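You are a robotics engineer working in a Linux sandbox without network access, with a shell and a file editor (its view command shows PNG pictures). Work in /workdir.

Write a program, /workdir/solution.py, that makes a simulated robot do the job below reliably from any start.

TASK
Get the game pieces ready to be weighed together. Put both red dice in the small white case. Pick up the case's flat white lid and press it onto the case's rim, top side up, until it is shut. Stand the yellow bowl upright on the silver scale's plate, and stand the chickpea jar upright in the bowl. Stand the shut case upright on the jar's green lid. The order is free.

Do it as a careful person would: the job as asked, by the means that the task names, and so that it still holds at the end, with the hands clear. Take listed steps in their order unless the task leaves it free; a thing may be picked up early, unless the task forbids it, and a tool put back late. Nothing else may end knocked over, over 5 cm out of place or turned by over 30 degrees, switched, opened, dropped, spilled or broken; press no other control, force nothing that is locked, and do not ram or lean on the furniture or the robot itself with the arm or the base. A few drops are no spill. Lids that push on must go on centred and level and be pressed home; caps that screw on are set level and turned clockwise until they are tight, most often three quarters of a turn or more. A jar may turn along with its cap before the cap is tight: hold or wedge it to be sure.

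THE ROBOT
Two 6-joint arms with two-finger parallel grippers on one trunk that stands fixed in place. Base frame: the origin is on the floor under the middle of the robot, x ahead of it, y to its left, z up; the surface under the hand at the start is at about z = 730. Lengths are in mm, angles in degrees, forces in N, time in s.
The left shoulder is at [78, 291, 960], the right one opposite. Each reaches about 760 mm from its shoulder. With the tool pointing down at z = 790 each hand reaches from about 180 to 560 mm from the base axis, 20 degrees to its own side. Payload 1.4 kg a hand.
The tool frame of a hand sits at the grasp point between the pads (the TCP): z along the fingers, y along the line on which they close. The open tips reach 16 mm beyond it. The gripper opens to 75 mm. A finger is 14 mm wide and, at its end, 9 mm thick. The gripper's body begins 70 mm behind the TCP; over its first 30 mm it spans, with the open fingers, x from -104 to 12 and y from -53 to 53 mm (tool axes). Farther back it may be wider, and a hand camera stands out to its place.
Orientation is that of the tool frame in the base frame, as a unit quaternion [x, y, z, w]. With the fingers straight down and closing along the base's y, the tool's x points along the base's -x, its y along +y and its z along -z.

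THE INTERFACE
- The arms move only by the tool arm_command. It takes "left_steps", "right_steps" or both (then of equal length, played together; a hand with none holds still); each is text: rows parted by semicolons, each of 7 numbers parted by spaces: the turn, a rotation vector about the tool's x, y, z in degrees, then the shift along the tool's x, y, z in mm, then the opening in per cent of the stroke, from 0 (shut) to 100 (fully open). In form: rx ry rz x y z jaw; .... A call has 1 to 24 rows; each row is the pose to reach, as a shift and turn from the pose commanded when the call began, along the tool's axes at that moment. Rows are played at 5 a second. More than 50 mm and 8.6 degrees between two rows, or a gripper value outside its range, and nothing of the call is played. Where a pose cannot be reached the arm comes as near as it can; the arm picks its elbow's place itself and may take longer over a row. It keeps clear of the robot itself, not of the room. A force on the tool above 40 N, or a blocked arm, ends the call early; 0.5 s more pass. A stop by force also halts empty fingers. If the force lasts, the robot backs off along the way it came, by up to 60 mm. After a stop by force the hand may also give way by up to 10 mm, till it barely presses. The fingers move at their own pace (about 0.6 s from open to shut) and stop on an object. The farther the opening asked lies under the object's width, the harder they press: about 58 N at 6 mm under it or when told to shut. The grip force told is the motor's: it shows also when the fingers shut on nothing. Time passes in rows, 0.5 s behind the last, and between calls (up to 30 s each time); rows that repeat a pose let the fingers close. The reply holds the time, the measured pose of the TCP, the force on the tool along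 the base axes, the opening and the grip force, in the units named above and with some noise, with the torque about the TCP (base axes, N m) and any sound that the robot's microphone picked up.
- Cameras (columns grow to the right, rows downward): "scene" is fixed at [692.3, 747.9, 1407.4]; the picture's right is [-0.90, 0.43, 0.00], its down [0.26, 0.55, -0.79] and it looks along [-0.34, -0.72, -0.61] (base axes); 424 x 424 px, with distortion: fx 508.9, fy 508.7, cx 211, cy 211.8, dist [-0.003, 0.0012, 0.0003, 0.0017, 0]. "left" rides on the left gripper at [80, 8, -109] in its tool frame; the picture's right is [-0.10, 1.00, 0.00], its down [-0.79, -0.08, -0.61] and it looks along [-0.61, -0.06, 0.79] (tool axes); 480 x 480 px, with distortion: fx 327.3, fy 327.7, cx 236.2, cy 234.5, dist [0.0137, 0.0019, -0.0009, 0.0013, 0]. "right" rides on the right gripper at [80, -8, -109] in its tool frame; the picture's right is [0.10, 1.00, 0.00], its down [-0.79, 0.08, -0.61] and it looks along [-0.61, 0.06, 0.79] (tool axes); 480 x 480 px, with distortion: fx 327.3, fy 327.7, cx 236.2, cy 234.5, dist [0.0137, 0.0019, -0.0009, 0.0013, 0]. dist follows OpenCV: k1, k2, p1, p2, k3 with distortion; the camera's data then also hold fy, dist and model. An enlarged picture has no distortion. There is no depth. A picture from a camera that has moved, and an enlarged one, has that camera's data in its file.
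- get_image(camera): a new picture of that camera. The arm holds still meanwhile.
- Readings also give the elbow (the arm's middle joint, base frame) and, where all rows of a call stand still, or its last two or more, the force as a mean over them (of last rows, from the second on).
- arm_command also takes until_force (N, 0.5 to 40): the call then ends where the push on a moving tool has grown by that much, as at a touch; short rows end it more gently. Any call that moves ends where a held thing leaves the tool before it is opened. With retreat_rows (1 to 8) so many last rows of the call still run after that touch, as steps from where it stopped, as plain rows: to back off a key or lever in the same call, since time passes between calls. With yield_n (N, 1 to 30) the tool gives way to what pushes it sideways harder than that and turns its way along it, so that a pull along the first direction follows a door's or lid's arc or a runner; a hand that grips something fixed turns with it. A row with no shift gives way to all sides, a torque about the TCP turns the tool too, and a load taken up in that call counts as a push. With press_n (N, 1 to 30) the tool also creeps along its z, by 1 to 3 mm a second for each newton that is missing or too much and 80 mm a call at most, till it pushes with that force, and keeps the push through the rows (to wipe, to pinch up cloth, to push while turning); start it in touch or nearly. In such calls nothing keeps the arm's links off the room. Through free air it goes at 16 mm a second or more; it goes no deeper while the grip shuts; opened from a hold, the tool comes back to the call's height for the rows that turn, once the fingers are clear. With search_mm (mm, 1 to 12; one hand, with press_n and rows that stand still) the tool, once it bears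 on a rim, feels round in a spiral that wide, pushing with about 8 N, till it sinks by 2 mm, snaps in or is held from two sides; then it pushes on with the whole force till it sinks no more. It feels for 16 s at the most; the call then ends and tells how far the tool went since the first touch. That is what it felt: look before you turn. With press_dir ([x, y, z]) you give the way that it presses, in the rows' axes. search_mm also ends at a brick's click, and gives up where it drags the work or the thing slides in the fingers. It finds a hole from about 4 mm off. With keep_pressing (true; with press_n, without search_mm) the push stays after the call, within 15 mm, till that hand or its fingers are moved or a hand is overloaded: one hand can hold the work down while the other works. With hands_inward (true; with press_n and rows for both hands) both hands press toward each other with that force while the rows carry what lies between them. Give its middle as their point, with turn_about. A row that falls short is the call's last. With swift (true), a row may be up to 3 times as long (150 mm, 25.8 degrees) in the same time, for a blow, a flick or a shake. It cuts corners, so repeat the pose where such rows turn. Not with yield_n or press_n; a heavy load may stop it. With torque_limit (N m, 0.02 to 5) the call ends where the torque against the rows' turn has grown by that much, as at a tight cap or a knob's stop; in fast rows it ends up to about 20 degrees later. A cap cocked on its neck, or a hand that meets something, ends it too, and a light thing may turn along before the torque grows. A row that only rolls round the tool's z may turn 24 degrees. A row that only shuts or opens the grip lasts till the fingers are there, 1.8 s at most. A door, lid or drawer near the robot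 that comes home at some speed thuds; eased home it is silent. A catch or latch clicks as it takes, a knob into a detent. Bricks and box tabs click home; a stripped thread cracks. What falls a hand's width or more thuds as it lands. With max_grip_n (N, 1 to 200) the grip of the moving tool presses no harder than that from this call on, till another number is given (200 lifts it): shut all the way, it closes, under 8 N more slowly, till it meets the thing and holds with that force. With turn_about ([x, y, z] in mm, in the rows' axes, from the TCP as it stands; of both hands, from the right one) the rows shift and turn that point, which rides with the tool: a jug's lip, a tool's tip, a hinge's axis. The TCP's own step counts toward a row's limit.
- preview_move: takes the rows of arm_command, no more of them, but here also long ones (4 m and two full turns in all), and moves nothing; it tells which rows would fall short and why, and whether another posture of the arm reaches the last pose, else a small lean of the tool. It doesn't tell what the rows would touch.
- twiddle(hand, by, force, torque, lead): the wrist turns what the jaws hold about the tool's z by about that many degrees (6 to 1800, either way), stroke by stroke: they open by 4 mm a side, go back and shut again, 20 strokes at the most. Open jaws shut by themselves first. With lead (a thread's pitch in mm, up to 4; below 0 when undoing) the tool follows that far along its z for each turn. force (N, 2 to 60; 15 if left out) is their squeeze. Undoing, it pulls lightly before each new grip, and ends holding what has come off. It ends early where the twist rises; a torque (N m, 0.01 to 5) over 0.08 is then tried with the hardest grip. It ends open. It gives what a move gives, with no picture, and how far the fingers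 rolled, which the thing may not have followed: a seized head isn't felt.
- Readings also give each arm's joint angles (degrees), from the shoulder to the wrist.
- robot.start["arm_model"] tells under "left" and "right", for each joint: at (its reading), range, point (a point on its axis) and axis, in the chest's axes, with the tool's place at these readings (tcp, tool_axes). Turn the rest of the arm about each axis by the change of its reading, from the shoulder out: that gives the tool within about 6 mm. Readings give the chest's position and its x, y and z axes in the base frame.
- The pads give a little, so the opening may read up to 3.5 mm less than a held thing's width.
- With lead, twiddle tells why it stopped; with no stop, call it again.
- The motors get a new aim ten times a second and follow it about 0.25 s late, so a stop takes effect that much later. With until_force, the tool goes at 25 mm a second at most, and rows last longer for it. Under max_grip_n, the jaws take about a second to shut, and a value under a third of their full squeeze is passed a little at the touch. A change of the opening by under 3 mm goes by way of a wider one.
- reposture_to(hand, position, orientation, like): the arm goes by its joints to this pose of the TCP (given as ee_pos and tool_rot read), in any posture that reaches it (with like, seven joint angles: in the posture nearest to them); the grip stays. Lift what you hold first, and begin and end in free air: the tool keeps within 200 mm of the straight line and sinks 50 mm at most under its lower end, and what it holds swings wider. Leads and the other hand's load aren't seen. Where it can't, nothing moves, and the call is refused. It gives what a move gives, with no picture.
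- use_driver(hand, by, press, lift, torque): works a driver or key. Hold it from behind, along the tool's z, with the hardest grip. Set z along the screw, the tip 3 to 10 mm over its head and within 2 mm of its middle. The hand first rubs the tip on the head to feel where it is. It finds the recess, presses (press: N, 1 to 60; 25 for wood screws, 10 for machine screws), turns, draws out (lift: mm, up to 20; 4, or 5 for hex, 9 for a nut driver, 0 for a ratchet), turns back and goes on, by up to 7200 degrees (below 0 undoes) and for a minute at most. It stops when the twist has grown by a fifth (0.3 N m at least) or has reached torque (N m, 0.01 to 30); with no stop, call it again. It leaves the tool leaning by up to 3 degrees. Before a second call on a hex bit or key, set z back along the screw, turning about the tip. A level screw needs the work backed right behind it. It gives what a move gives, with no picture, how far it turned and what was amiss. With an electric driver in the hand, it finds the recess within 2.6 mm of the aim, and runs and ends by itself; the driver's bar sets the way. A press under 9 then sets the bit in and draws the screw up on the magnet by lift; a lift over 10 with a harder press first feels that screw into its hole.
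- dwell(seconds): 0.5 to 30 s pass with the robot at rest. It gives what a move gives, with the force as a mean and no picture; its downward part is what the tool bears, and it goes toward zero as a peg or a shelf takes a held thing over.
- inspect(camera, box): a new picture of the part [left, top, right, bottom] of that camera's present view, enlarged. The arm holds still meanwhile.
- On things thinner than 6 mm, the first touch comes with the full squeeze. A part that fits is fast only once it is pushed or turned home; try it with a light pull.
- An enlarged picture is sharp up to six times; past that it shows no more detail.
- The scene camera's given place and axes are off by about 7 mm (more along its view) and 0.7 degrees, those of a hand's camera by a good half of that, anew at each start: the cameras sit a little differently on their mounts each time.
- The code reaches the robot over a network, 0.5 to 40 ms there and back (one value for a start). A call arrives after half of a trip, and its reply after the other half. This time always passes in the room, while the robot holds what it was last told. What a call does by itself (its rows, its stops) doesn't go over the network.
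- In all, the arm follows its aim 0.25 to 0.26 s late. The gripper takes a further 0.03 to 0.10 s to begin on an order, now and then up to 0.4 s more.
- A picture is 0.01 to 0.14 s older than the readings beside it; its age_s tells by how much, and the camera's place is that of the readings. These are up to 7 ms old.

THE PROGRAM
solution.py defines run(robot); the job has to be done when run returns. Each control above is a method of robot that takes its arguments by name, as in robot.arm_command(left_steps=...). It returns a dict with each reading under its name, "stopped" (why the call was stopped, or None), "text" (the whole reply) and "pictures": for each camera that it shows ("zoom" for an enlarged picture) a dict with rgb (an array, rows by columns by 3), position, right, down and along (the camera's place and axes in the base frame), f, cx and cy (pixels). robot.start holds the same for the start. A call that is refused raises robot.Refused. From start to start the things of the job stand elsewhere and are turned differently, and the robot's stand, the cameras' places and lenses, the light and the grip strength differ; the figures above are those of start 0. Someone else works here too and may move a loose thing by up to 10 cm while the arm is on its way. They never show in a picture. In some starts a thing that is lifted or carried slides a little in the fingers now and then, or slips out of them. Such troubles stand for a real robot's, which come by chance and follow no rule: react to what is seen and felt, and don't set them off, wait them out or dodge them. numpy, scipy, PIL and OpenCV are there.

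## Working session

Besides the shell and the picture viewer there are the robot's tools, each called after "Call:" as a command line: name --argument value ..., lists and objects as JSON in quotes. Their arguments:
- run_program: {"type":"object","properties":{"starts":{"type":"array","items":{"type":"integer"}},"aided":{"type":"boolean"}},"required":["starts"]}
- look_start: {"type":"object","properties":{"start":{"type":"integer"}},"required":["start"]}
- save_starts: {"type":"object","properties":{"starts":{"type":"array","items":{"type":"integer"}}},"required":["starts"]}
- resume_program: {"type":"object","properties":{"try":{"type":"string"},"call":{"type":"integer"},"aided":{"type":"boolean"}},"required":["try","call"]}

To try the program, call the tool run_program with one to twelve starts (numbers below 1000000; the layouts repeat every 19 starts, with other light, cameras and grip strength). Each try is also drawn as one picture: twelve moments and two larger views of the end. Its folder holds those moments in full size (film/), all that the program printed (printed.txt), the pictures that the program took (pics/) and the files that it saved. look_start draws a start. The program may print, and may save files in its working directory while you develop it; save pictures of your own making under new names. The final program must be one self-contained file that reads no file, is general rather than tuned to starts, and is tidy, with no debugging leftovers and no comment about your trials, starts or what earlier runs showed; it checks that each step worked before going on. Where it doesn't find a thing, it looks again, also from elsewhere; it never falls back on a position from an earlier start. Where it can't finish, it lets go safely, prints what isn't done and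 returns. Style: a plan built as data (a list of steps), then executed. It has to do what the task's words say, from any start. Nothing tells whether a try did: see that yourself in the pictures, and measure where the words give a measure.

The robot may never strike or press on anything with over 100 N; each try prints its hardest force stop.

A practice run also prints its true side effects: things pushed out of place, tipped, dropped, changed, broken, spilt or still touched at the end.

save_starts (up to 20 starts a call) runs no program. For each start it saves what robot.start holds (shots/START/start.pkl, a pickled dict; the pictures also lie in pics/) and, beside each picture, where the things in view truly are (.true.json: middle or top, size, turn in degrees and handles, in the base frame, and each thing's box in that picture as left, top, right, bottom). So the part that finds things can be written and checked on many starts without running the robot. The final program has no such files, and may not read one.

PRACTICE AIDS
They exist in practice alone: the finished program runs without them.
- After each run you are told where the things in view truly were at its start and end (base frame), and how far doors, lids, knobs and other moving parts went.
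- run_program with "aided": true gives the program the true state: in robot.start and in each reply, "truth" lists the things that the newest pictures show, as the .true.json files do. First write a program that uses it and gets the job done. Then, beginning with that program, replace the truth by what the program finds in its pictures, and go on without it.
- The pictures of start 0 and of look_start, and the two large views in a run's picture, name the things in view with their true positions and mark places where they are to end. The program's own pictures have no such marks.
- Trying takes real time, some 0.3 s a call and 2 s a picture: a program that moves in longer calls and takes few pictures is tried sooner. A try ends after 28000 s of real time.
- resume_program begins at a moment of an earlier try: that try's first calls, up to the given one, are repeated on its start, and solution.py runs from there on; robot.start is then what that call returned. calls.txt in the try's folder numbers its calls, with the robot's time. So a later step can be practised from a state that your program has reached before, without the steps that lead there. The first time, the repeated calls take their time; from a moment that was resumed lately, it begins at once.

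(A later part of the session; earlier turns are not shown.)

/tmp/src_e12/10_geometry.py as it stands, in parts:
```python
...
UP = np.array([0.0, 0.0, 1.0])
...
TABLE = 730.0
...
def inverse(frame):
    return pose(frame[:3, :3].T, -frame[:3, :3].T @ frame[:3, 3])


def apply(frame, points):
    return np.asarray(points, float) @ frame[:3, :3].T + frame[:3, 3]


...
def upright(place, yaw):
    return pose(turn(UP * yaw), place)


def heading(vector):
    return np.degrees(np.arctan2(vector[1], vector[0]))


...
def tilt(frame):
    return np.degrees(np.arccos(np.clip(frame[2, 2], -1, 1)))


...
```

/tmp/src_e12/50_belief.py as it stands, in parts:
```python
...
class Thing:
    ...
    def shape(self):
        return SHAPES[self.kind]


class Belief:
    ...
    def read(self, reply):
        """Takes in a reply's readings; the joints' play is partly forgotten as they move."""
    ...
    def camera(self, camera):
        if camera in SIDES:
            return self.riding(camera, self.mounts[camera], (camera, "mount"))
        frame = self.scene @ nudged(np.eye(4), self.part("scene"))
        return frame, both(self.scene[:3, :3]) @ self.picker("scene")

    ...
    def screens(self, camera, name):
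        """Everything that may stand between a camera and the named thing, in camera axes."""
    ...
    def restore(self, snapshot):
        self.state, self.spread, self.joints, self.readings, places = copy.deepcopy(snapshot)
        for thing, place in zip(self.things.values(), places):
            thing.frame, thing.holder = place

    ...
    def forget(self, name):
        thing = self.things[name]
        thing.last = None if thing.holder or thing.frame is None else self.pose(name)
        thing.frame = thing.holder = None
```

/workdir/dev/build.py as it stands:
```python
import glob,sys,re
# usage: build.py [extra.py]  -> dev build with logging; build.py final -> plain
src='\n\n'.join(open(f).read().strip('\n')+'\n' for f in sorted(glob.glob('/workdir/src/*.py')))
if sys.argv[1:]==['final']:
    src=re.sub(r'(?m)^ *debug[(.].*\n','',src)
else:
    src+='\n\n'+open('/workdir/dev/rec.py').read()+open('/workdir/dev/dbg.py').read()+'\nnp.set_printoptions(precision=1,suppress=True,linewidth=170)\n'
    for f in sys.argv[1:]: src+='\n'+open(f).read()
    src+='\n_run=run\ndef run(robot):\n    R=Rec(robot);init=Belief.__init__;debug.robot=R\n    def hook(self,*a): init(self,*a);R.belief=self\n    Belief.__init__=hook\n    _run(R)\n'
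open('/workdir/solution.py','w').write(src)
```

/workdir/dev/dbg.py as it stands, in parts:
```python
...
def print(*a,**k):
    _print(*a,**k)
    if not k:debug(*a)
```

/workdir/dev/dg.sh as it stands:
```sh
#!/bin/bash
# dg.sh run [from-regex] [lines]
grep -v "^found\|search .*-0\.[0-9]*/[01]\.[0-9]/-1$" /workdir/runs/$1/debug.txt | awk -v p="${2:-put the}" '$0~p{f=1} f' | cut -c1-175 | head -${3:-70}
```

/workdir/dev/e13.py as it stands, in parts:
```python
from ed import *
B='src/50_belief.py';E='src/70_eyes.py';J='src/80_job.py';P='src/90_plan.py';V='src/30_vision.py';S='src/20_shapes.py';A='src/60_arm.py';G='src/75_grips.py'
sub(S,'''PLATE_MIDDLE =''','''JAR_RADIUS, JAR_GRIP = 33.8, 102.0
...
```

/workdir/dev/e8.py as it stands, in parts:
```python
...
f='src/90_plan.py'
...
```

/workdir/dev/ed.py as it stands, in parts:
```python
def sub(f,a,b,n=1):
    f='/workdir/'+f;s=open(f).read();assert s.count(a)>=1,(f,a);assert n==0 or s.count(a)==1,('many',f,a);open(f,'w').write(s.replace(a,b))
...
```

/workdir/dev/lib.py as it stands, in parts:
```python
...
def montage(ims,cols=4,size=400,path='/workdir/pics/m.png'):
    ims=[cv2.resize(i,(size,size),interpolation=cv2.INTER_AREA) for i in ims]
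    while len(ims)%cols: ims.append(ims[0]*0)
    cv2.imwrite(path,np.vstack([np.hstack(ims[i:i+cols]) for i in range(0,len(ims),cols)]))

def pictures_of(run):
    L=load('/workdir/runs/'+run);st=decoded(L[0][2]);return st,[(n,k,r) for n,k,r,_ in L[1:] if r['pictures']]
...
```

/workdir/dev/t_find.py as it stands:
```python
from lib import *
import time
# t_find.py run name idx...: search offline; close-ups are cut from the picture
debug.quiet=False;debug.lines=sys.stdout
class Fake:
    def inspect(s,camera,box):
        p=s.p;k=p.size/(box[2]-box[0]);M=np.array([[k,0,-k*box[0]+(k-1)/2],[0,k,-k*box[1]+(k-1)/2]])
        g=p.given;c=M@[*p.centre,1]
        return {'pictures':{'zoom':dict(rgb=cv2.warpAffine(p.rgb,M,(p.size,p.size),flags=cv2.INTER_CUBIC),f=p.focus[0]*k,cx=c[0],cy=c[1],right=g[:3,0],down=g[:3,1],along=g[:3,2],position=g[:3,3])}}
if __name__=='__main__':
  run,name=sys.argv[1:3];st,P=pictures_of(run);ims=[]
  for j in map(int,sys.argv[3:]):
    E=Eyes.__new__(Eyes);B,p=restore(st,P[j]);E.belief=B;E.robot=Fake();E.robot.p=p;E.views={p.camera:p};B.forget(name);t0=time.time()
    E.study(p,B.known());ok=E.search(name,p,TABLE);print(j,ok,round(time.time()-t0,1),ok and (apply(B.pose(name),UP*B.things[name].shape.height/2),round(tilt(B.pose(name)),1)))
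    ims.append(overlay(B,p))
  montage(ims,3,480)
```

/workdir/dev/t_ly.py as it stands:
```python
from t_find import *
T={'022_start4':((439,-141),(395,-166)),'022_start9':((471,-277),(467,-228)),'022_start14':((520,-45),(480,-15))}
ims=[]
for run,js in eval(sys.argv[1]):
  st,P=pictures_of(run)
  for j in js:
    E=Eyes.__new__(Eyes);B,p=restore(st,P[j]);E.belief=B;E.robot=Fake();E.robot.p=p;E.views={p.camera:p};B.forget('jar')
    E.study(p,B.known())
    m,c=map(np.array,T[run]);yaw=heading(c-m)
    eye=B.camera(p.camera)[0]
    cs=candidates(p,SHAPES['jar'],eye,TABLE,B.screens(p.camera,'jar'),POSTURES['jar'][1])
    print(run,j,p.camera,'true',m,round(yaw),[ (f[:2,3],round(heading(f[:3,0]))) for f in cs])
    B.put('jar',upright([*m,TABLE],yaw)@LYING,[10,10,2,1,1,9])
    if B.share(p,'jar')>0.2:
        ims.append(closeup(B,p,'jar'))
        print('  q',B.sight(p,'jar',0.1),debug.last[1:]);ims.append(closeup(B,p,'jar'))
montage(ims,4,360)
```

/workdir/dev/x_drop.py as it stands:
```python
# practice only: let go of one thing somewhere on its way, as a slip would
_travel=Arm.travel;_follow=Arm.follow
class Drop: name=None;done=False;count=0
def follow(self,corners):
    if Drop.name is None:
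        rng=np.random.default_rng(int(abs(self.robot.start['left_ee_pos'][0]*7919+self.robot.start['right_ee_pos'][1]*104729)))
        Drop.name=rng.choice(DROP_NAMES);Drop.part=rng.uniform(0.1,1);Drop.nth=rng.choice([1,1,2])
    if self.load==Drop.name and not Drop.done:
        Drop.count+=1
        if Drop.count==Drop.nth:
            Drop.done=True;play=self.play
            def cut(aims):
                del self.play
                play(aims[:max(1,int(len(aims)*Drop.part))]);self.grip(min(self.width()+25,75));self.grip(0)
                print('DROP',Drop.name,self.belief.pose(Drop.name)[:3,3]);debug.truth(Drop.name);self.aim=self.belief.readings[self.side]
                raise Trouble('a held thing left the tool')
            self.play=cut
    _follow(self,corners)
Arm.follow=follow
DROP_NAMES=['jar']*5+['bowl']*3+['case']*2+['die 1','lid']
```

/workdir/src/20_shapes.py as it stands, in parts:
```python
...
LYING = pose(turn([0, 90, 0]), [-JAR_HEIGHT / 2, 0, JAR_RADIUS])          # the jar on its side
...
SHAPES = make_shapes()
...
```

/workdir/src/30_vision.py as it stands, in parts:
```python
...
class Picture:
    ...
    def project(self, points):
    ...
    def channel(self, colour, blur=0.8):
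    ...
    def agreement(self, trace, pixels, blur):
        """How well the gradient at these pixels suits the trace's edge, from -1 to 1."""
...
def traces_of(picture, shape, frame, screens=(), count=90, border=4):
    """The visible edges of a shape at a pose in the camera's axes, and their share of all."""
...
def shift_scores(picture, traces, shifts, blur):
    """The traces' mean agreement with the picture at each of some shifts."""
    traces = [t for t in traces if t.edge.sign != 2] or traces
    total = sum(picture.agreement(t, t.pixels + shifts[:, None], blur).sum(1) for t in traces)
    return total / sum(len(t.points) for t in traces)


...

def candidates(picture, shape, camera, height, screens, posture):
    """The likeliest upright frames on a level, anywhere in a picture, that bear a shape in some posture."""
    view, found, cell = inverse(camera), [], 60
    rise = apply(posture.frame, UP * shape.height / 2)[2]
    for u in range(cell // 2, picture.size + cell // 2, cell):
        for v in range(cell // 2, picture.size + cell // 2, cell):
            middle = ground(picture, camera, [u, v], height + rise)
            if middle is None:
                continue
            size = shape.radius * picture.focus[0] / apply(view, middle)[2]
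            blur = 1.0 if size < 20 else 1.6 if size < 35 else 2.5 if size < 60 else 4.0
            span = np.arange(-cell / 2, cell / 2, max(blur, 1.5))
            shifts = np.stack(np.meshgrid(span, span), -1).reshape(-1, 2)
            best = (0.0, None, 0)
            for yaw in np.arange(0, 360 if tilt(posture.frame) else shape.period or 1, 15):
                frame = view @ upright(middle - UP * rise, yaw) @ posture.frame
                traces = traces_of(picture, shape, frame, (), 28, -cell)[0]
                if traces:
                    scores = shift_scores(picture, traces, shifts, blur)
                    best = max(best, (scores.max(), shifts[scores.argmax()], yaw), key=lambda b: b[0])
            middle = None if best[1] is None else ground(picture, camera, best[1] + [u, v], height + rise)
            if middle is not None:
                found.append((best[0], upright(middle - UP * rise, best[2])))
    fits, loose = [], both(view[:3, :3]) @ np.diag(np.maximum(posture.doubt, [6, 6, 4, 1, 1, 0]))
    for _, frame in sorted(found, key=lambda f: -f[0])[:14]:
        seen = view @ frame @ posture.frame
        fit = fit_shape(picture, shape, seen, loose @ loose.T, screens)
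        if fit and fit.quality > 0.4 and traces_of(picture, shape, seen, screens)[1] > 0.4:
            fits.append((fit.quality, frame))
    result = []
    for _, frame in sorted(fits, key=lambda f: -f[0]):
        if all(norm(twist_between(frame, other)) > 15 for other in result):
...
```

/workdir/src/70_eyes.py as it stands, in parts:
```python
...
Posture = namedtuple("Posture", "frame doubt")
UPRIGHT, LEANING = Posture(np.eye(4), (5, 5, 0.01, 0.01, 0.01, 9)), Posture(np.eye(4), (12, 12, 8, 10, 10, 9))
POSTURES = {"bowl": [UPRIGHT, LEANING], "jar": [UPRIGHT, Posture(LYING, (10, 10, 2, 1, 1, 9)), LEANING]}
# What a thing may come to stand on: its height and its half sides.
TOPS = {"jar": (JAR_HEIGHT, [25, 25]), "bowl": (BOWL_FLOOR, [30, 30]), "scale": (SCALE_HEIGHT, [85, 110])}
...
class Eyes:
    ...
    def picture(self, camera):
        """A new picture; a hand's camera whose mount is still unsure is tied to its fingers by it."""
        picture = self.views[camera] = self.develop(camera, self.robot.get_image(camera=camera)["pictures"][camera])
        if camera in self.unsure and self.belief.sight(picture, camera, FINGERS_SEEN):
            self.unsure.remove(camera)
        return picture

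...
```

```bash
cd /workdir/dev; python3 - <<'E'
from ed import *
sub('src/30_vision.py','''    rise = apply(posture.frame, UP * shape.height / 2)[2]
''','''    rise, lying = apply(posture.frame, UP * shape.height / 2)[2], tilt(posture.frame) > 45
''')
sub('src/30_vision.py','''            size = shape.radius * picture.focus[0] / apply(view, middle)[2]
''','''            size = (shape.height / 2 if lying else shape.radius) * picture.focus[0] / apply(view, middle)[2]
''')
sub('src/30_vision.py','np.arange(0, 360 if tilt(posture.frame) else shape.period or 1, 15)','np.arange(0, 360 if lying else shape.period or 1, 15)')
E
python3 t_ly.py "[('022_start4',[77,79,80,86,91,92]),('022_start9',[77,80,83,89]),('022_start14',[75,77,78,86])]" 2>&1 | grep -v "#"
```

```text
022_start4 77 scene true [ 439 -141] -150 [(array([ 445.14, -150.37]), 30), (array([744.12, 600.86]), 15)]
  q 0.7586206896551724 (np.float64(1.0), np.float64(1.0885599364828773))
022_start4 79 left true [ 439 -141] -150 []
022_start4 80 scene true [ 439 -141] -150 [(array([294.39, 134.91]), 60), (array([ 445.12, -150.37]), 30), (array([ 478.08, -151.16]), 30)]
  q 0.7701149425287356 (np.float64(1.0), np.float64(1.0995163844917804))
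022_start4 86 scene true [ 439 -141] -150 [(array([294.38, 134.85]), 60), (array([ 445.11, -150.45]), 30), (array([739.6 , 600.02]), 15)]
  q 0.7058823529411765 (np.float64(1.0), np.float64(1.4754041769794632))
022_start4 91 left true [ 439 -141] -150 [(array([618.41,   2.3 ]), -45), (array([570.65, -96.38]), -45)]
022_start4 92 left true [ 439 -141] -150 [(array([564.65, 544.47]), 30), (array([314.74, 244.91]), -135), (array([626.88, 560.12]), 45)]
022_start9 77 scene true [ 471 -277] 95 [(array([ 470.11, -275.47]), 90), (array([ 427.41, -101.39]), 180), (array([192.96,  99.55]), 120)]
  q 0.9565217391304348 (np.float64(0.9230769230769231), np.float64(0.9795848359022737))
022_start9 80 right true [ 471 -277] 95 []
022_start9 83 scene true [ 471 -277] 95 [(array([ 470.17, -275.61]), 90), (array([ 427.51, -101.64]), 180), (array([193.19,  99.15]), 120)]
  q 0.9591836734693877 (np.float64(1.0), np.float64(0.7411928743633959))
022_start9 89 scene true [ 471 -277] 95 [(array([ 470.21, -275.75]), 90), (array([ 427.56, -101.8 ]), 180), (array([ 288.77, -104.88]), 180)]
  q 0.9183673469387755 (np.float64(1.0), np.float64(0.7324401678071228))
022_start14 75 scene true [520 -45] 143 [(array([517.62, -43.34]), 150), (array([676.08, -97.4 ]), -135), (array([ 686.93, -442.84]), -135)]
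  q 0.8305084745762712 (np.float64(1.0), np.float64(2.653016118071244))
022_start14 77 right true [520 -45] 143 []
022_start14 78 scene true [520 -45] 143 [(array([517.6 , -43.35]), 150), (array([680.22, -96.84]), -135), (array([ 690.69, -438.03]), -135)]
  q 0.847457627118644 (np.float64(1.0), np.float64(2.7250572185305564))
022_start14 86 scene true [520 -45] 143 [(array([517.62, -43.37]), 150), (array([ 690.66, -438.15]), -135), (array([680.24, -96.88]), -135)]
  q 0.8275862068965517 (np.float64(1.0), np.float64(2.4594491571143586))
```

```bash
cd /workdir/dev; cat > t_ly2.py <<'E'
from t_find import *
st,P=pictures_of('022_start4');B,p=restore(st,P[77]);view=inverse(B.camera('scene')[0])
span=np.arange(-10,10,1.);shifts=np.stack(np.meshgrid(span,span),-1).reshape(-1,2)
for yaw in (-165,-150,-135,15,30,45):
  for blur in (1.0,1.6):
    fr=view@upright([439,-141,730],yaw)@LYING
    tr=traces_of(p,SHAPES['jar'],fr,(),28,-60)[0];sc=shift_scores(p,tr,shifts,blur);k=sc.argmax()
    print(yaw,blur,round(sc.max(),2),shifts[k],[(t.edge.kind,len(t.points),round(p.agreement(t,t.pixels+shifts[k],blur).mean(),2)) for t in tr])
im=p.channel('green');u=p.project(apply(view,[439,-141,764])).astype(int)
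c=lambda a:a[u[1]-45:u[1]+45,u[0]-45:u[0]+45]
montage([c(p.rgb[:,:,::-1]),cv2.cvtColor(np.clip(128+c(im)*300,0,255).astype(np.uint8),8)],2,450)
E
python3 t_ly2.py
```

```text
-165 1.0 0.44 [0. 4.] [('solid', 28, np.float32(0.37)), ('solid', 21, np.float32(0.53))]
-165 1.6 0.45 [0. 7.] [('solid', 28, np.float32(0.35)), ('solid', 21, np.float32(0.58))]
-150 1.0 0.43 [-1.  0.] [('solid', 28, np.float32(0.42)), ('solid', 21, np.float32(0.45))]
-150 1.6 0.45 [-1.  0.] [('solid', 28, np.float32(0.5)), ('solid', 21, np.float32(0.39))]
-135 1.0 0.28 [-8.  1.] [('solid', 28, np.float32(0.1)), ('brow', 12, np.float32(0.48)), ('solid', 21, np.float32(0.41))]
-135 1.6 0.28 [-8.  1.] [('solid', 28, np.float32(0.14)), ('brow', 12, np.float32(0.48)), ('solid', 21, np.float32(0.34))]
15 1.0 0.28 [-3.  7.] [('solid', 28, np.float32(-0.01)), ('solid', 22, np.float32(0.65))]
15 1.6 0.29 [-3.  7.] [('solid', 28, np.float32(-0.0)), ('solid', 22, np.float32(0.65))]
30 1.0 0.34 [0. 7.] [('solid', 18, np.float32(0.02)), ('solid', 22, np.float32(0.61))]
30 1.6 0.35 [-1.  6.] [('solid', 18, np.float32(0.02)), ('solid', 22, np.float32(0.62))]
45 1.0 0.3 [1. 0.] [('solid', 17, np.float32(-0.01)), ('solid', 22, np.float32(0.54))]
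45 1.6 0.32 [2. 0.] [('solid', 17, np.float32(-0.01)), ('solid', 22, np.float32(0.57))]
```

```bash
cd /workdir/dev; cat > t_ly3.py <<'E'
from t_find import *
st,P=pictures_of('022_start4');B,p=restore(st,P[77]);B.forget('jar');eye=B.camera('scene')[0]
_f=fit_shape
def fs(picture,shape,seen,sp,scr):
    r=_f(picture,shape,seen,sp,scr);w=eye@seen@inverse(LYING);print(w[:2,3],round(heading(w[:3,0])),r and round(r.quality,2));return r
import lib;lib.fit_shape=fs
candidates(p,SHAPES['jar'],eye,TABLE,B.screens(p.camera,'jar'),POSTURES['jar'][1])
E
python3 t_ly3.py
```

```text
[658.04 -55.35] 45 0.5
[ 445.14 -150.36] 30 0.53
[628.34  -6.86] 165 0.61
[744.08 600.61] 15 0.52
[673.21 -48.08] 60 0.9
[615.07 458.54] 45 0.39
[ 746.77 -335.05] 45 1.0
[ 710.01 -250.94] 45 0.28
[526.51 -90.91] 150 0.35
[351.86 -18.65] 45 0.35
[ 667.26 -183.59] 30 0.29
[294.47 134.79] 60 0.41
[ 478.09 -151.15] 30 0.51
[ 81.17 197.12] 90 None
```

```bash
cd /workdir/dev; cat > t_ly3.py <<'E'
from t_find import *
import lib,inspect
st,P=pictures_of('022_start4');B,p=restore(st,P[77]);B.forget('jar');eye=B.camera('scene')[0]
src=open('/workdir/src/30_vision.py').read();src=src[src.index('def candidates'):].replace("    fits, loose","    print([(round(float(s),2),f[:2,3].round(),round(heading(f[:3,0]))) for s,f in sorted(found,key=lambda f:-f[0])[:20]])\n    fits, loose")
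exec(src,lib.__dict__)
lib.candidates(p,SHAPES['jar'],eye,TABLE,B.screens(p.camera,'jar'),POSTURES['jar'][1])
print(p.project(apply(inverse(eye),[439,-141,764])))
E
python3 t_ly3.py
```

```text
[(0.4, array([658., -55.]), 45), (0.39, array([ 445., -150.]), 30), (0.37, array([628.,  -7.]), 165), (0.36, array([744., 601.]), 15), (0.31, array([673., -48.]), 60), (0.28, array([615., 459.]), 45), (0.28, array([ 747., -335.]), 45), (0.26, array([ 710., -251.]), 45), (0.26, array([527., -91.]), 150), (0.26, array([352., -19.]), 45), (0.26, array([ 667., -184.]), 30), (0.24, array([294., 135.]), 60), (0.24, array([ 478., -151.]), 30), (0.23, array([ 81., 197.]), 90), (0.23, array([484., 342.]), 45), (0.23, array([188.,  86.]), 75), (0.22, array([ 354., -203.]), 45), (0.21, array([ 222., -119.]), -150), (0.19, array([  84., -190.]), 105), (0.17, array([ 189., -192.]), 75)]
[224.45 306.18]
```

```bash
cd /workdir/dev; python3 - <<'E'
from ed import *
sub('src/30_vision.py','np.arange(0, 360 if lying else shape.period or 1, 15)','np.arange(0, 180 if lying else shape.period or 1, 15)')
sub('src/70_eyes.py','''POSTURES = {"bowl": [UPRIGHT, LEANING], "jar": [UPRIGHT, Posture(LYING, (10, 10, 2, 1, 1, 9)), LEANING]}
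''','''ON_ITS_SIDE = [Posture(upright([0, 0, 0], yaw) @ LYING, (10, 10, 2, 1, 1, 9)) for yaw in (0, 180)]
POSTURES = {"bowl": [UPRIGHT, LEANING], "jar": [UPRIGHT, *ON_ITS_SIDE, LEANING]}
''')
E
python3 t_find.py 022_start4 jar 77 | cut -c1-150; sed -i "s/^DROP_NAMES=.*/DROP_NAMES=['jar']/" x_drop.py; cd ..; python3 dev/build.py dev/x_drop.py; python3 -c "import ast;ast.parse(open('solution.py').read())"
```

```text
   #0 s bowl-0.17/1.0/-1 case+0.75/1.0/0 scale+0.73/0.7/1
   #0 s search jar-0.32/1.0/-1
   #0 s search jar-0.27/1.0/-1
   #0 s search jar-0.47/1.0/-1
   #0 s search jar-0.21/1.0/-1
   #0 s search jar-0.09/1.0/-1
   #0 s search jar-0.19/0.9/-1
77 False 13.7 False
```

```bash
cd /workdir/dev; sed -i "s/^DROP_NAMES=.*/DROP_NAMES=['jar']*12/" x_drop.py; cd ..; python3 dev/build.py dev/x_drop.py
```

```text
(no output)
```

Call:
run_program --starts '[4,9,14,3,5,7]' --aided true

```text
start 4: the program crashed; ended at 849 s after 474 calls; force stops 0; side effects: pea jar tipped; pea jar was dropped, not set down; picture: runs/023_start4/film.png
truly, at the start (base frame, mm): dice middle [317.0, -65.0, 738.0], turned 2.0 degrees; small case middle [418.0, -25.0, 765.0], turned 77.0 degrees; dice middle [284.0, -26.0, 738.0], turned -169.0 degrees; bowl middle [448.0, -189.0, 758.0], turned -21.0 degrees; kitchen scale pan top [629.0, -88.0, 748.0], turned -135.0 degrees; chickpea jar middle [664.0, 285.0, 784.0], turned -85.0 degrees; chickpea jar lid middle [664.0, 285.0, 834.0], turned -85.0 degrees; small case lid middle [484.0, 88.0, 735.0], turned -135.0 degrees; kitchen scale tare button middle [517.0, -53.0, 749.0], slid to -0.0 (shut 0.0, open 2.0); kitchen scale middle [617.0, -75.0, 739.0], turned -135.0 degrees
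truly, at the end (base frame, mm): small case middle [417.0, -24.0, 765.0], turned 77.0 degrees; bowl middle [646.0, -83.0, 776.0], turned -74.0 degrees; chickpea jar middle [484.0, -113.0, 772.0], turned -1.0 degrees; chickpea jar lid middle [451.0, -148.0, 760.0], turned -1.0 degrees
truly, parts that move: kitchen scale tare button slides from 0 (shut) to 2 (open) mm: -0 at the start, -0 to -0 on the way, -0 at the end
put the first die in the case
put the second die in the case
press the lid onto the case
stand the bowl on the scale
stand the jar in the bowl
DROP jar [531.9 -94.3 851.8]
  trouble: a held thing left the tool
stand the jar in the bowl
  trouble: the jar lay on its side
  trouble: can't find the jar
stand the jar in the bowl
Traceback (most recent call last):
  File "solution.py", line 2102, in run
    _run(R)
    ~~~~^^^
  File "solution.py", line 1991, in run
    trouble = attempt(robot, job, job.find, [step.thing, step.support]) \
              ~~~~~~~^^^^^^^^^^^^^^^^^^^^^^^^^^^^^^^^^^^^^^^^^^^^^^^^^^
  File "solution.py", line 1969, in attempt
    action(*arguments)
    ~~~~~~^^^^^^^^^^^^
  File "solution.py", line 1524, in find
    missing = [name for name in missing if not self.discover(name, picture)]
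                                               ~~~~~~~~~~~~~^^^^^^^^^^^^^^^
  File "solution.py", line 1503, in discover
    or any(self.eyes.search(name, picture, height) for height in {TABLE, self.heights[name]})):
       ~~~^^^^^^^^^^^^^^^^^^^^^^^^^^^^^^^^^^^^^^^^^^^^^^^^^^^^^^^^^^^^^^^^^^^^^^^^^^^^^^^^^^^
  File "solution.py", line 1503, in <genexpr>
    or any(self.eyes.search(name, picture, height) for height in {TABLE, self.heights[name]})):
           ~~~~~~~~~~~~~~~~^^^^^^^^^^^^^^^^^^^^^^^
  File "solution.py", line 1349, in search
    closer, trials = self.close_up(camera, [name], 20), []
                     ~~~~~~~~~~~~~^^^^^^^^^^^^^^^^^^^^
  File "solution.py", line 1223, in close_up
    reply = self.robot.inspect(camera=camera, box=[left, top, left + side, top + side])
  File "solution.py", line 2019, in call
    if time.time()-s.t0>2400:raise SystemError('dev time limit')
                             ^^^^^^^^^^^^^^^^^^^^^^^^^^^^^^^^^^^
SystemError: dev time limit

start 9: the program ran to its end; ended at 550 s after 391 calls; force stops 0; side effects: white case/cap on the floor; picture: runs/023_start9/film.png
truly, at the start (base frame, mm): dice middle [377.0, -160.0, 738.0], turned -32.0 degrees; small case middle [467.0, -202.0, 765.0], turned -20.0 degrees; dice middle [533.0, -185.0, 738.0], turned -41.0 degrees; bowl middle [188.0, -518.0, 758.0], turned -77.0 degrees; kitchen scale pan top [539.0, -507.0, 748.0], turned -180.0 degrees; chickpea jar middle [716.0, -175.0, 784.0], turned 64.0 degrees; chickpea jar lid middle [716.0, -175.0, 834.0], turned 64.0 degrees; kitchen scale tare button middle [484.0, -403.0, 749.0], slid to -0.0 (shut 0.0, open 2.0); kitchen scale middle [539.0, -489.0, 739.0], turned -180.0 degrees; small case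 lid middle [560.0, -280.0, 735.0], turned -180.0 degrees
truly, at the end (base frame, mm): small case middle [467.0, -202.0, 765.0], turned -19.0 degrees; bowl middle [542.0, -507.0, 776.0], turned -25.0 degrees; kitchen scale pan top [539.0, -507.0, 748.0], turned 180.0 degrees; chickpea jar middle [543.0, -510.0, 809.0], turned 15.0 degrees; chickpea jar lid middle [543.0, -510.0, 859.0], turned 15.0 degrees; kitchen scale tare button middle [484.0, -403.0, 749.0], slid to -0.0 (shut 0.0, open 2.0); kitchen scale middle [539.0, -489.0, 739.0], turned 180.0 degrees
truly, parts that move: kitchen scale tare button slides from 0 (shut) to 2 (open) mm: -0 at the start, -0 to -0 on the way, -0 at the end
put the first die in the case
put the second die in the case
press the lid onto the case
  trouble: stopped in row 9 (right hand): the held thing left the tool; the commanded pose is now the measured one
  trouble: can't find the lid
stand the bowl on the scale
stand the jar in the bowl
DROP jar [ 509.5 -415.5  841.4]
  trouble: a held thing left the tool
stand the jar in the bowl
press the lid onto the case
  trouble: can't find the lid
not done: press the lid onto the case; stand the case on the jar

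start 14: the program ran to its end; ended at 519 s after 391 calls; force stops 0; side effects: pea jar tipped; pea jar/cap was dropped, not set down; picture: runs/023_start14/film.png
truly, at the start (base frame, mm): dice middle [472.0, -109.0, 738.0], turned -103.0 degrees; small case middle [417.0, 17.0, 765.0], turned 37.0 degrees; dice middle [394.0, 77.0, 738.0], turned -127.0 degrees; bowl middle [453.0, -311.0, 758.0], turned 130.0 degrees; kitchen scale pan top [712.0, -176.0, 748.0], turned -135.0 degrees; chickpea jar middle [626.0, 121.0, 784.0], turned 90.0 degrees; chickpea jar lid middle [626.0, 121.0, 834.0], turned 90.0 degrees; kitchen scale tare button middle [600.0, -141.0, 749.0], slid to -0.0 (shut 0.0, open 2.0); small case lid middle [566.0, -1.0, 735.0], turned -135.0 degrees
truly, at the end (base frame, mm): small case middle [423.0, 22.0, 765.0], turned 38.0 degrees; bowl middle [713.0, -168.0, 776.0], turned -174.0 degrees; kitchen scale pan top [712.0, -176.0, 748.0], turned -135.0 degrees; chickpea jar middle [619.0, -268.0, 771.0], turned 175.0 degrees; chickpea jar lid middle [584.0, -301.0, 760.0], turned 175.0 degrees
truly, parts that move: kitchen scale tare button slides from 0 (shut) to 2 (open) mm: -0 at the start, -0 to -0 on the way, -0 at the end
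put the first die in the case
put the second die in the case
press the lid onto the case
stand the bowl on the scale
stand the jar in the bowl
DROP jar [ 647.4 -254.7  853.9]
  trouble: a held thing left the tool
stand the jar in the bowl
  trouble: the jar lay on its side
stand the jar in the bowl
  trouble: no grip gets at the lying jar
stand the jar in the bowl
  trouble: no grip gets at the lying jar
stand the jar in the bowl
  trouble: no grip gets at the lying jar
stand the jar in the bowl
  trouble: no grip gets at the lying jar
not done: stand the jar in the bowl; stand the case on the jar

start 3: the program crashed; ended at 1037 s after 576 calls; force stops 0; side effects: pea jar tipped; pea jar was dropped, not set down; picture: runs/023_start3/film.png
truly, at the start (base frame, mm): dice middle [430.0, -49.0, 738.0], turned -94.0 degrees; small case middle [387.0, -28.0, 765.0], turned 31.0 degrees; dice middle [542.0, 229.0, 738.0], turned -114.0 degrees; bowl middle [528.0, -289.0, 758.0], turned -14.0 degrees; kitchen scale pan top [680.0, -37.0, 748.0], turned -135.0 degrees; chickpea jar middle [759.0, 218.0, 784.0], turned 116.0 degrees; chickpea jar lid middle [759.0, 218.0, 834.0], turned 116.0 degrees; small case lid middle [535.0, 139.0, 735.0], turned -135.0 degrees; kitchen scale tare button middle [568.0, -2.0, 749.0], slid to -0.0 (shut 0.0, open 2.0)
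truly, at the end (base frame, mm): small case middle [384.0, -29.0, 765.0], turned 31.0 degrees; bowl middle [670.0, -41.0, 776.0], turned 3.0 degrees; kitchen scale pan top [680.0, -37.0, 748.0], turned -135.0 degrees; chickpea jar middle [671.0, -42.0, 805.0], turned 80.0 degrees; chickpea jar lid middle [684.0, -86.0, 825.0], turned 80.0 degrees; kitchen scale tare button middle [568.0, -2.0, 749.0], slid to -0.0 (shut 0.0, open 2.0); small case lid middle [384.0, -29.0, 800.0], turned -149.0 degrees; kitchen scale middle [668.0, -24.0, 739.0], turned -135.0 degrees
truly, parts that move: kitchen scale tare button slides from 0 (shut) to 2 (open) mm: -0 at the start, -0 to -0 on the way, -0 at the end
put the first die in the case
put the second die in the case
  trouble: the die 2 is not where it was
put the second die in the case
press the lid onto the case
stand the bowl on the scale
stand the jar in the bowl
DROP jar [670.    5.4 852.6]
  trouble: a held thing left the tool
  trouble: can't find the jar
stand the bowl on the scale
stand the jar in the bowl
Traceback (most recent call last):
  File "solution.py", line 2102, in run
    _run(R)
    ~~~~^^^
  File "solution.py", line 1991, in run
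    trouble = attempt(robot, job, job.find, [step.thing, step.support]) \
              ~~~~~~~^^^^^^^^^^^^^^^^^^^^^^^^^^^^^^^^^^^^^^^^^^^^^^^^^^
  File "solution.py", line 1969, in attempt
    action(*arguments)
    ~~~~~~^^^^^^^^^^^^
  File "solution.py", line 1519, in find
    picture = next(outlooks, None)
  File "solution.py", line 1470, in outlooks
    self.park(arm)
    ~~~~~~~~~^^^^^
  File "solution.py", line 1448, in park
    arm.travel(tool_pose([260, 440 * sign, CLEAR_HEIGHT], 30 * sign, 80))
    ~~~~~~~~~~^^^^^^^^^^^^^^^^^^^^^^^^^^^^^^^^^^^^^^^^^^^^^^^^^^^^^^^^^^^
  File "solution.py", line 1123, in travel
    self.follow(self.route(goal, self.room()))
    ~~~~~~~~~~~^^^^^^^^^^^^^^^^^^^^^^^^^^^^^^^
  File "solution.py", line 2093, in follow
    _follow(self,corners)
    ~~~~~~~^^^^^^^^^^^^^^
  File "solution.py", line 1120, in follow
    self.play(aims[1:] + aims[-1:] * 2)
    ~~~~~~~~~^^^^^^^^^^^^^^^^^^^^^^^^^^
  File "solution.py", line 1031, in play
    reply = self.robot.arm_command(**{self.side + "_steps": text}, **self.limits)
  File "solution.py", line 2019, in call
    if time.time()-s.t0>2400:raise SystemError('dev time limit')
                             ^^^^^^^^^^^^^^^^^^^^^^^^^^^^^^^^^^^
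SystemError: dev time limit

start 5: the program crashed; ended at 1005 s after 507 calls; force stops 0; side effects: pea jar tipped; pea jar was dropped, not set down; picture: runs/023_start5/film.png
truly, at the start (base frame, mm): dice middle [422.0, -190.0, 738.0], turned 121.0 degrees; small case middle [509.0, -198.0, 765.0], turned 179.0 degrees; dice middle [303.0, -24.0, 738.0], turned 161.0 degrees; bowl middle [627.0, -306.0, 758.0], turned 179.0 degrees; kitchen scale pan top [657.0, -15.0, 748.0], turned -90.0 degrees; chickpea jar middle [525.0, 255.0, 784.0], turned 5.0 degrees; chickpea jar lid middle [525.0, 255.0, 834.0], turned 5.0 degrees; small case lid middle [430.0, 6.0, 735.0], turned -90.0 degrees; kitchen scale tare button middle [553.0, -70.0, 749.0], slid to -0.0 (shut 0.0, open 2.0)
truly, at the end (base frame, mm): small case middle [508.0, -199.0, 765.0], turned 179.0 degrees; bowl middle [660.0, -19.0, 776.0], turned 175.0 degrees; kitchen scale pan top [657.0, -15.0, 748.0], turned -90.0 degrees; chickpea jar middle [660.0, -17.0, 801.0], turned 10.0 degrees; chickpea jar lid middle [667.0, -66.0, 800.0], turned 10.0 degrees; small case lid middle [508.0, -199.0, 800.0], turned 179.0 degrees
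truly, parts that move: kitchen scale tare button slides from 0 (shut) to 2 (open) mm: -0 at the start, -0 to -0 on the way, -0 at the end
put the first die in the case
put the second die in the case
press the lid onto the case
stand the bowl on the scale
stand the jar in the bowl
DROP jar [655.   30.1 841.1]
  trouble: a held thing left the tool
  trouble: can't find the jar
stand the bowl on the scale
stand the jar in the bowl
Traceback (most recent call last):
  File "solution.py", line 2102, in run
    _run(R)
    ~~~~^^^
  File "solution.py", line 1991, in run
    trouble = attempt(robot, job, job.find, [step.thing, step.support]) \
              ~~~~~~~^^^^^^^^^^^^^^^^^^^^^^^^^^^^^^^^^^^^^^^^^^^^^^^^^^
  File "solution.py", line 1969, in attempt
    action(*arguments)
    ~~~~~~^^^^^^^^^^^^
  File "solution.py", line 1519, in find
    picture = next(outlooks, None)
  File "solution.py", line 1479, in outlooks
    arm.travel(tool_pose(place, azimuth * sign, pitch))
    ~~~~~~~~~~^^^^^^^^^^^^^^^^^^^^^^^^^^^^^^^^^^^^^^^^^
  File "solution.py", line 1123, in travel
    self.follow(self.route(goal, self.room()))
    ~~~~~~~~~~~^^^^^^^^^^^^^^^^^^^^^^^^^^^^^^^
  File "solution.py", line 2093, in follow
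    _follow(self,corners)
    ~~~~~~~^^^^^^^^^^^^^^
  File "solution.py", line 1120, in follow
    self.play(aims[1:] + aims[-1:] * 2)
    ~~~~~~~~~^^^^^^^^^^^^^^^^^^^^^^^^^^
  File "solution.py", line 1031, in play
    reply = self.robot.arm_command(**{self.side + "_steps": text}, **self.limits)
  File "solution.py", line 2019, in call
    if time.time()-s.t0>2400:raise SystemError('dev time limit')
                             ^^^^^^^^^^^^^^^^^^^^^^^^^^^^^^^^^^^
SystemError: dev time limit

start 7: the program ran to its end; ended at 1111 s after 629 calls; force stops 0; side effects: pea jar tipped; pea jar was dropped, not set down; pea jar/cap was dropped, not set down; picture: runs/023_start7/film.png
truly, at the start (base frame, mm): dice middle [215.0, -120.0, 738.0], turned -105.0 degrees; small case middle [346.0, -30.0, 765.0], turned 20.0 degrees; dice middle [373.0, 45.0, 738.0], turned -160.0 degrees; bowl middle [383.0, -261.0, 758.0], turned 111.0 degrees; kitchen scale pan top [567.0, -102.0, 748.0], turned -135.0 degrees; chickpea jar middle [632.0, 84.0, 784.0], turned -111.0 degrees; chickpea jar lid middle [632.0, 84.0, 834.0], turned -111.0 degrees; kitchen scale tare button middle [455.0, -67.0, 749.0], slid to -0.0 (shut 0.0, open 2.0); small case lid middle [421.0, 74.0, 735.0], turned -135.0 degrees; kitchen scale middle [554.0, -89.0, 739.0], turned -135.0 degrees
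truly, at the end (base frame, mm): small case middle [346.0, -30.0, 765.0], turned 20.0 degrees; bowl middle [568.0, -100.0, 776.0], turned 165.0 degrees; kitchen scale pan top [567.0, -102.0, 748.0], turned -135.0 degrees
truly, parts that move: kitchen scale tare button slides from 0 (shut) to 2 (open) mm: -0 at the start, -0 to -0 on the way, -0 at the end
put the first die in the case
put the second die in the case
press the lid onto the case
stand the bowl on the scale
stand the jar in the bowl
DROP jar [ 480.3 -258.7  844.1]
  trouble: a held thing left the tool
stand the jar in the bowl
  trouble: the jar lay on its side
stand the jar in the bowl
  trouble: the jar lay on its side
stand the jar in the bowl
  trouble: the jar lay on its side
  trouble: can't find the jar
stand the jar in the bowl
  trouble: no grip gets at the lying jar
stand the jar in the bowl
  trouble: no grip gets at the lying jar
not done: stand the jar in the bowl; stand the case on the jar
```

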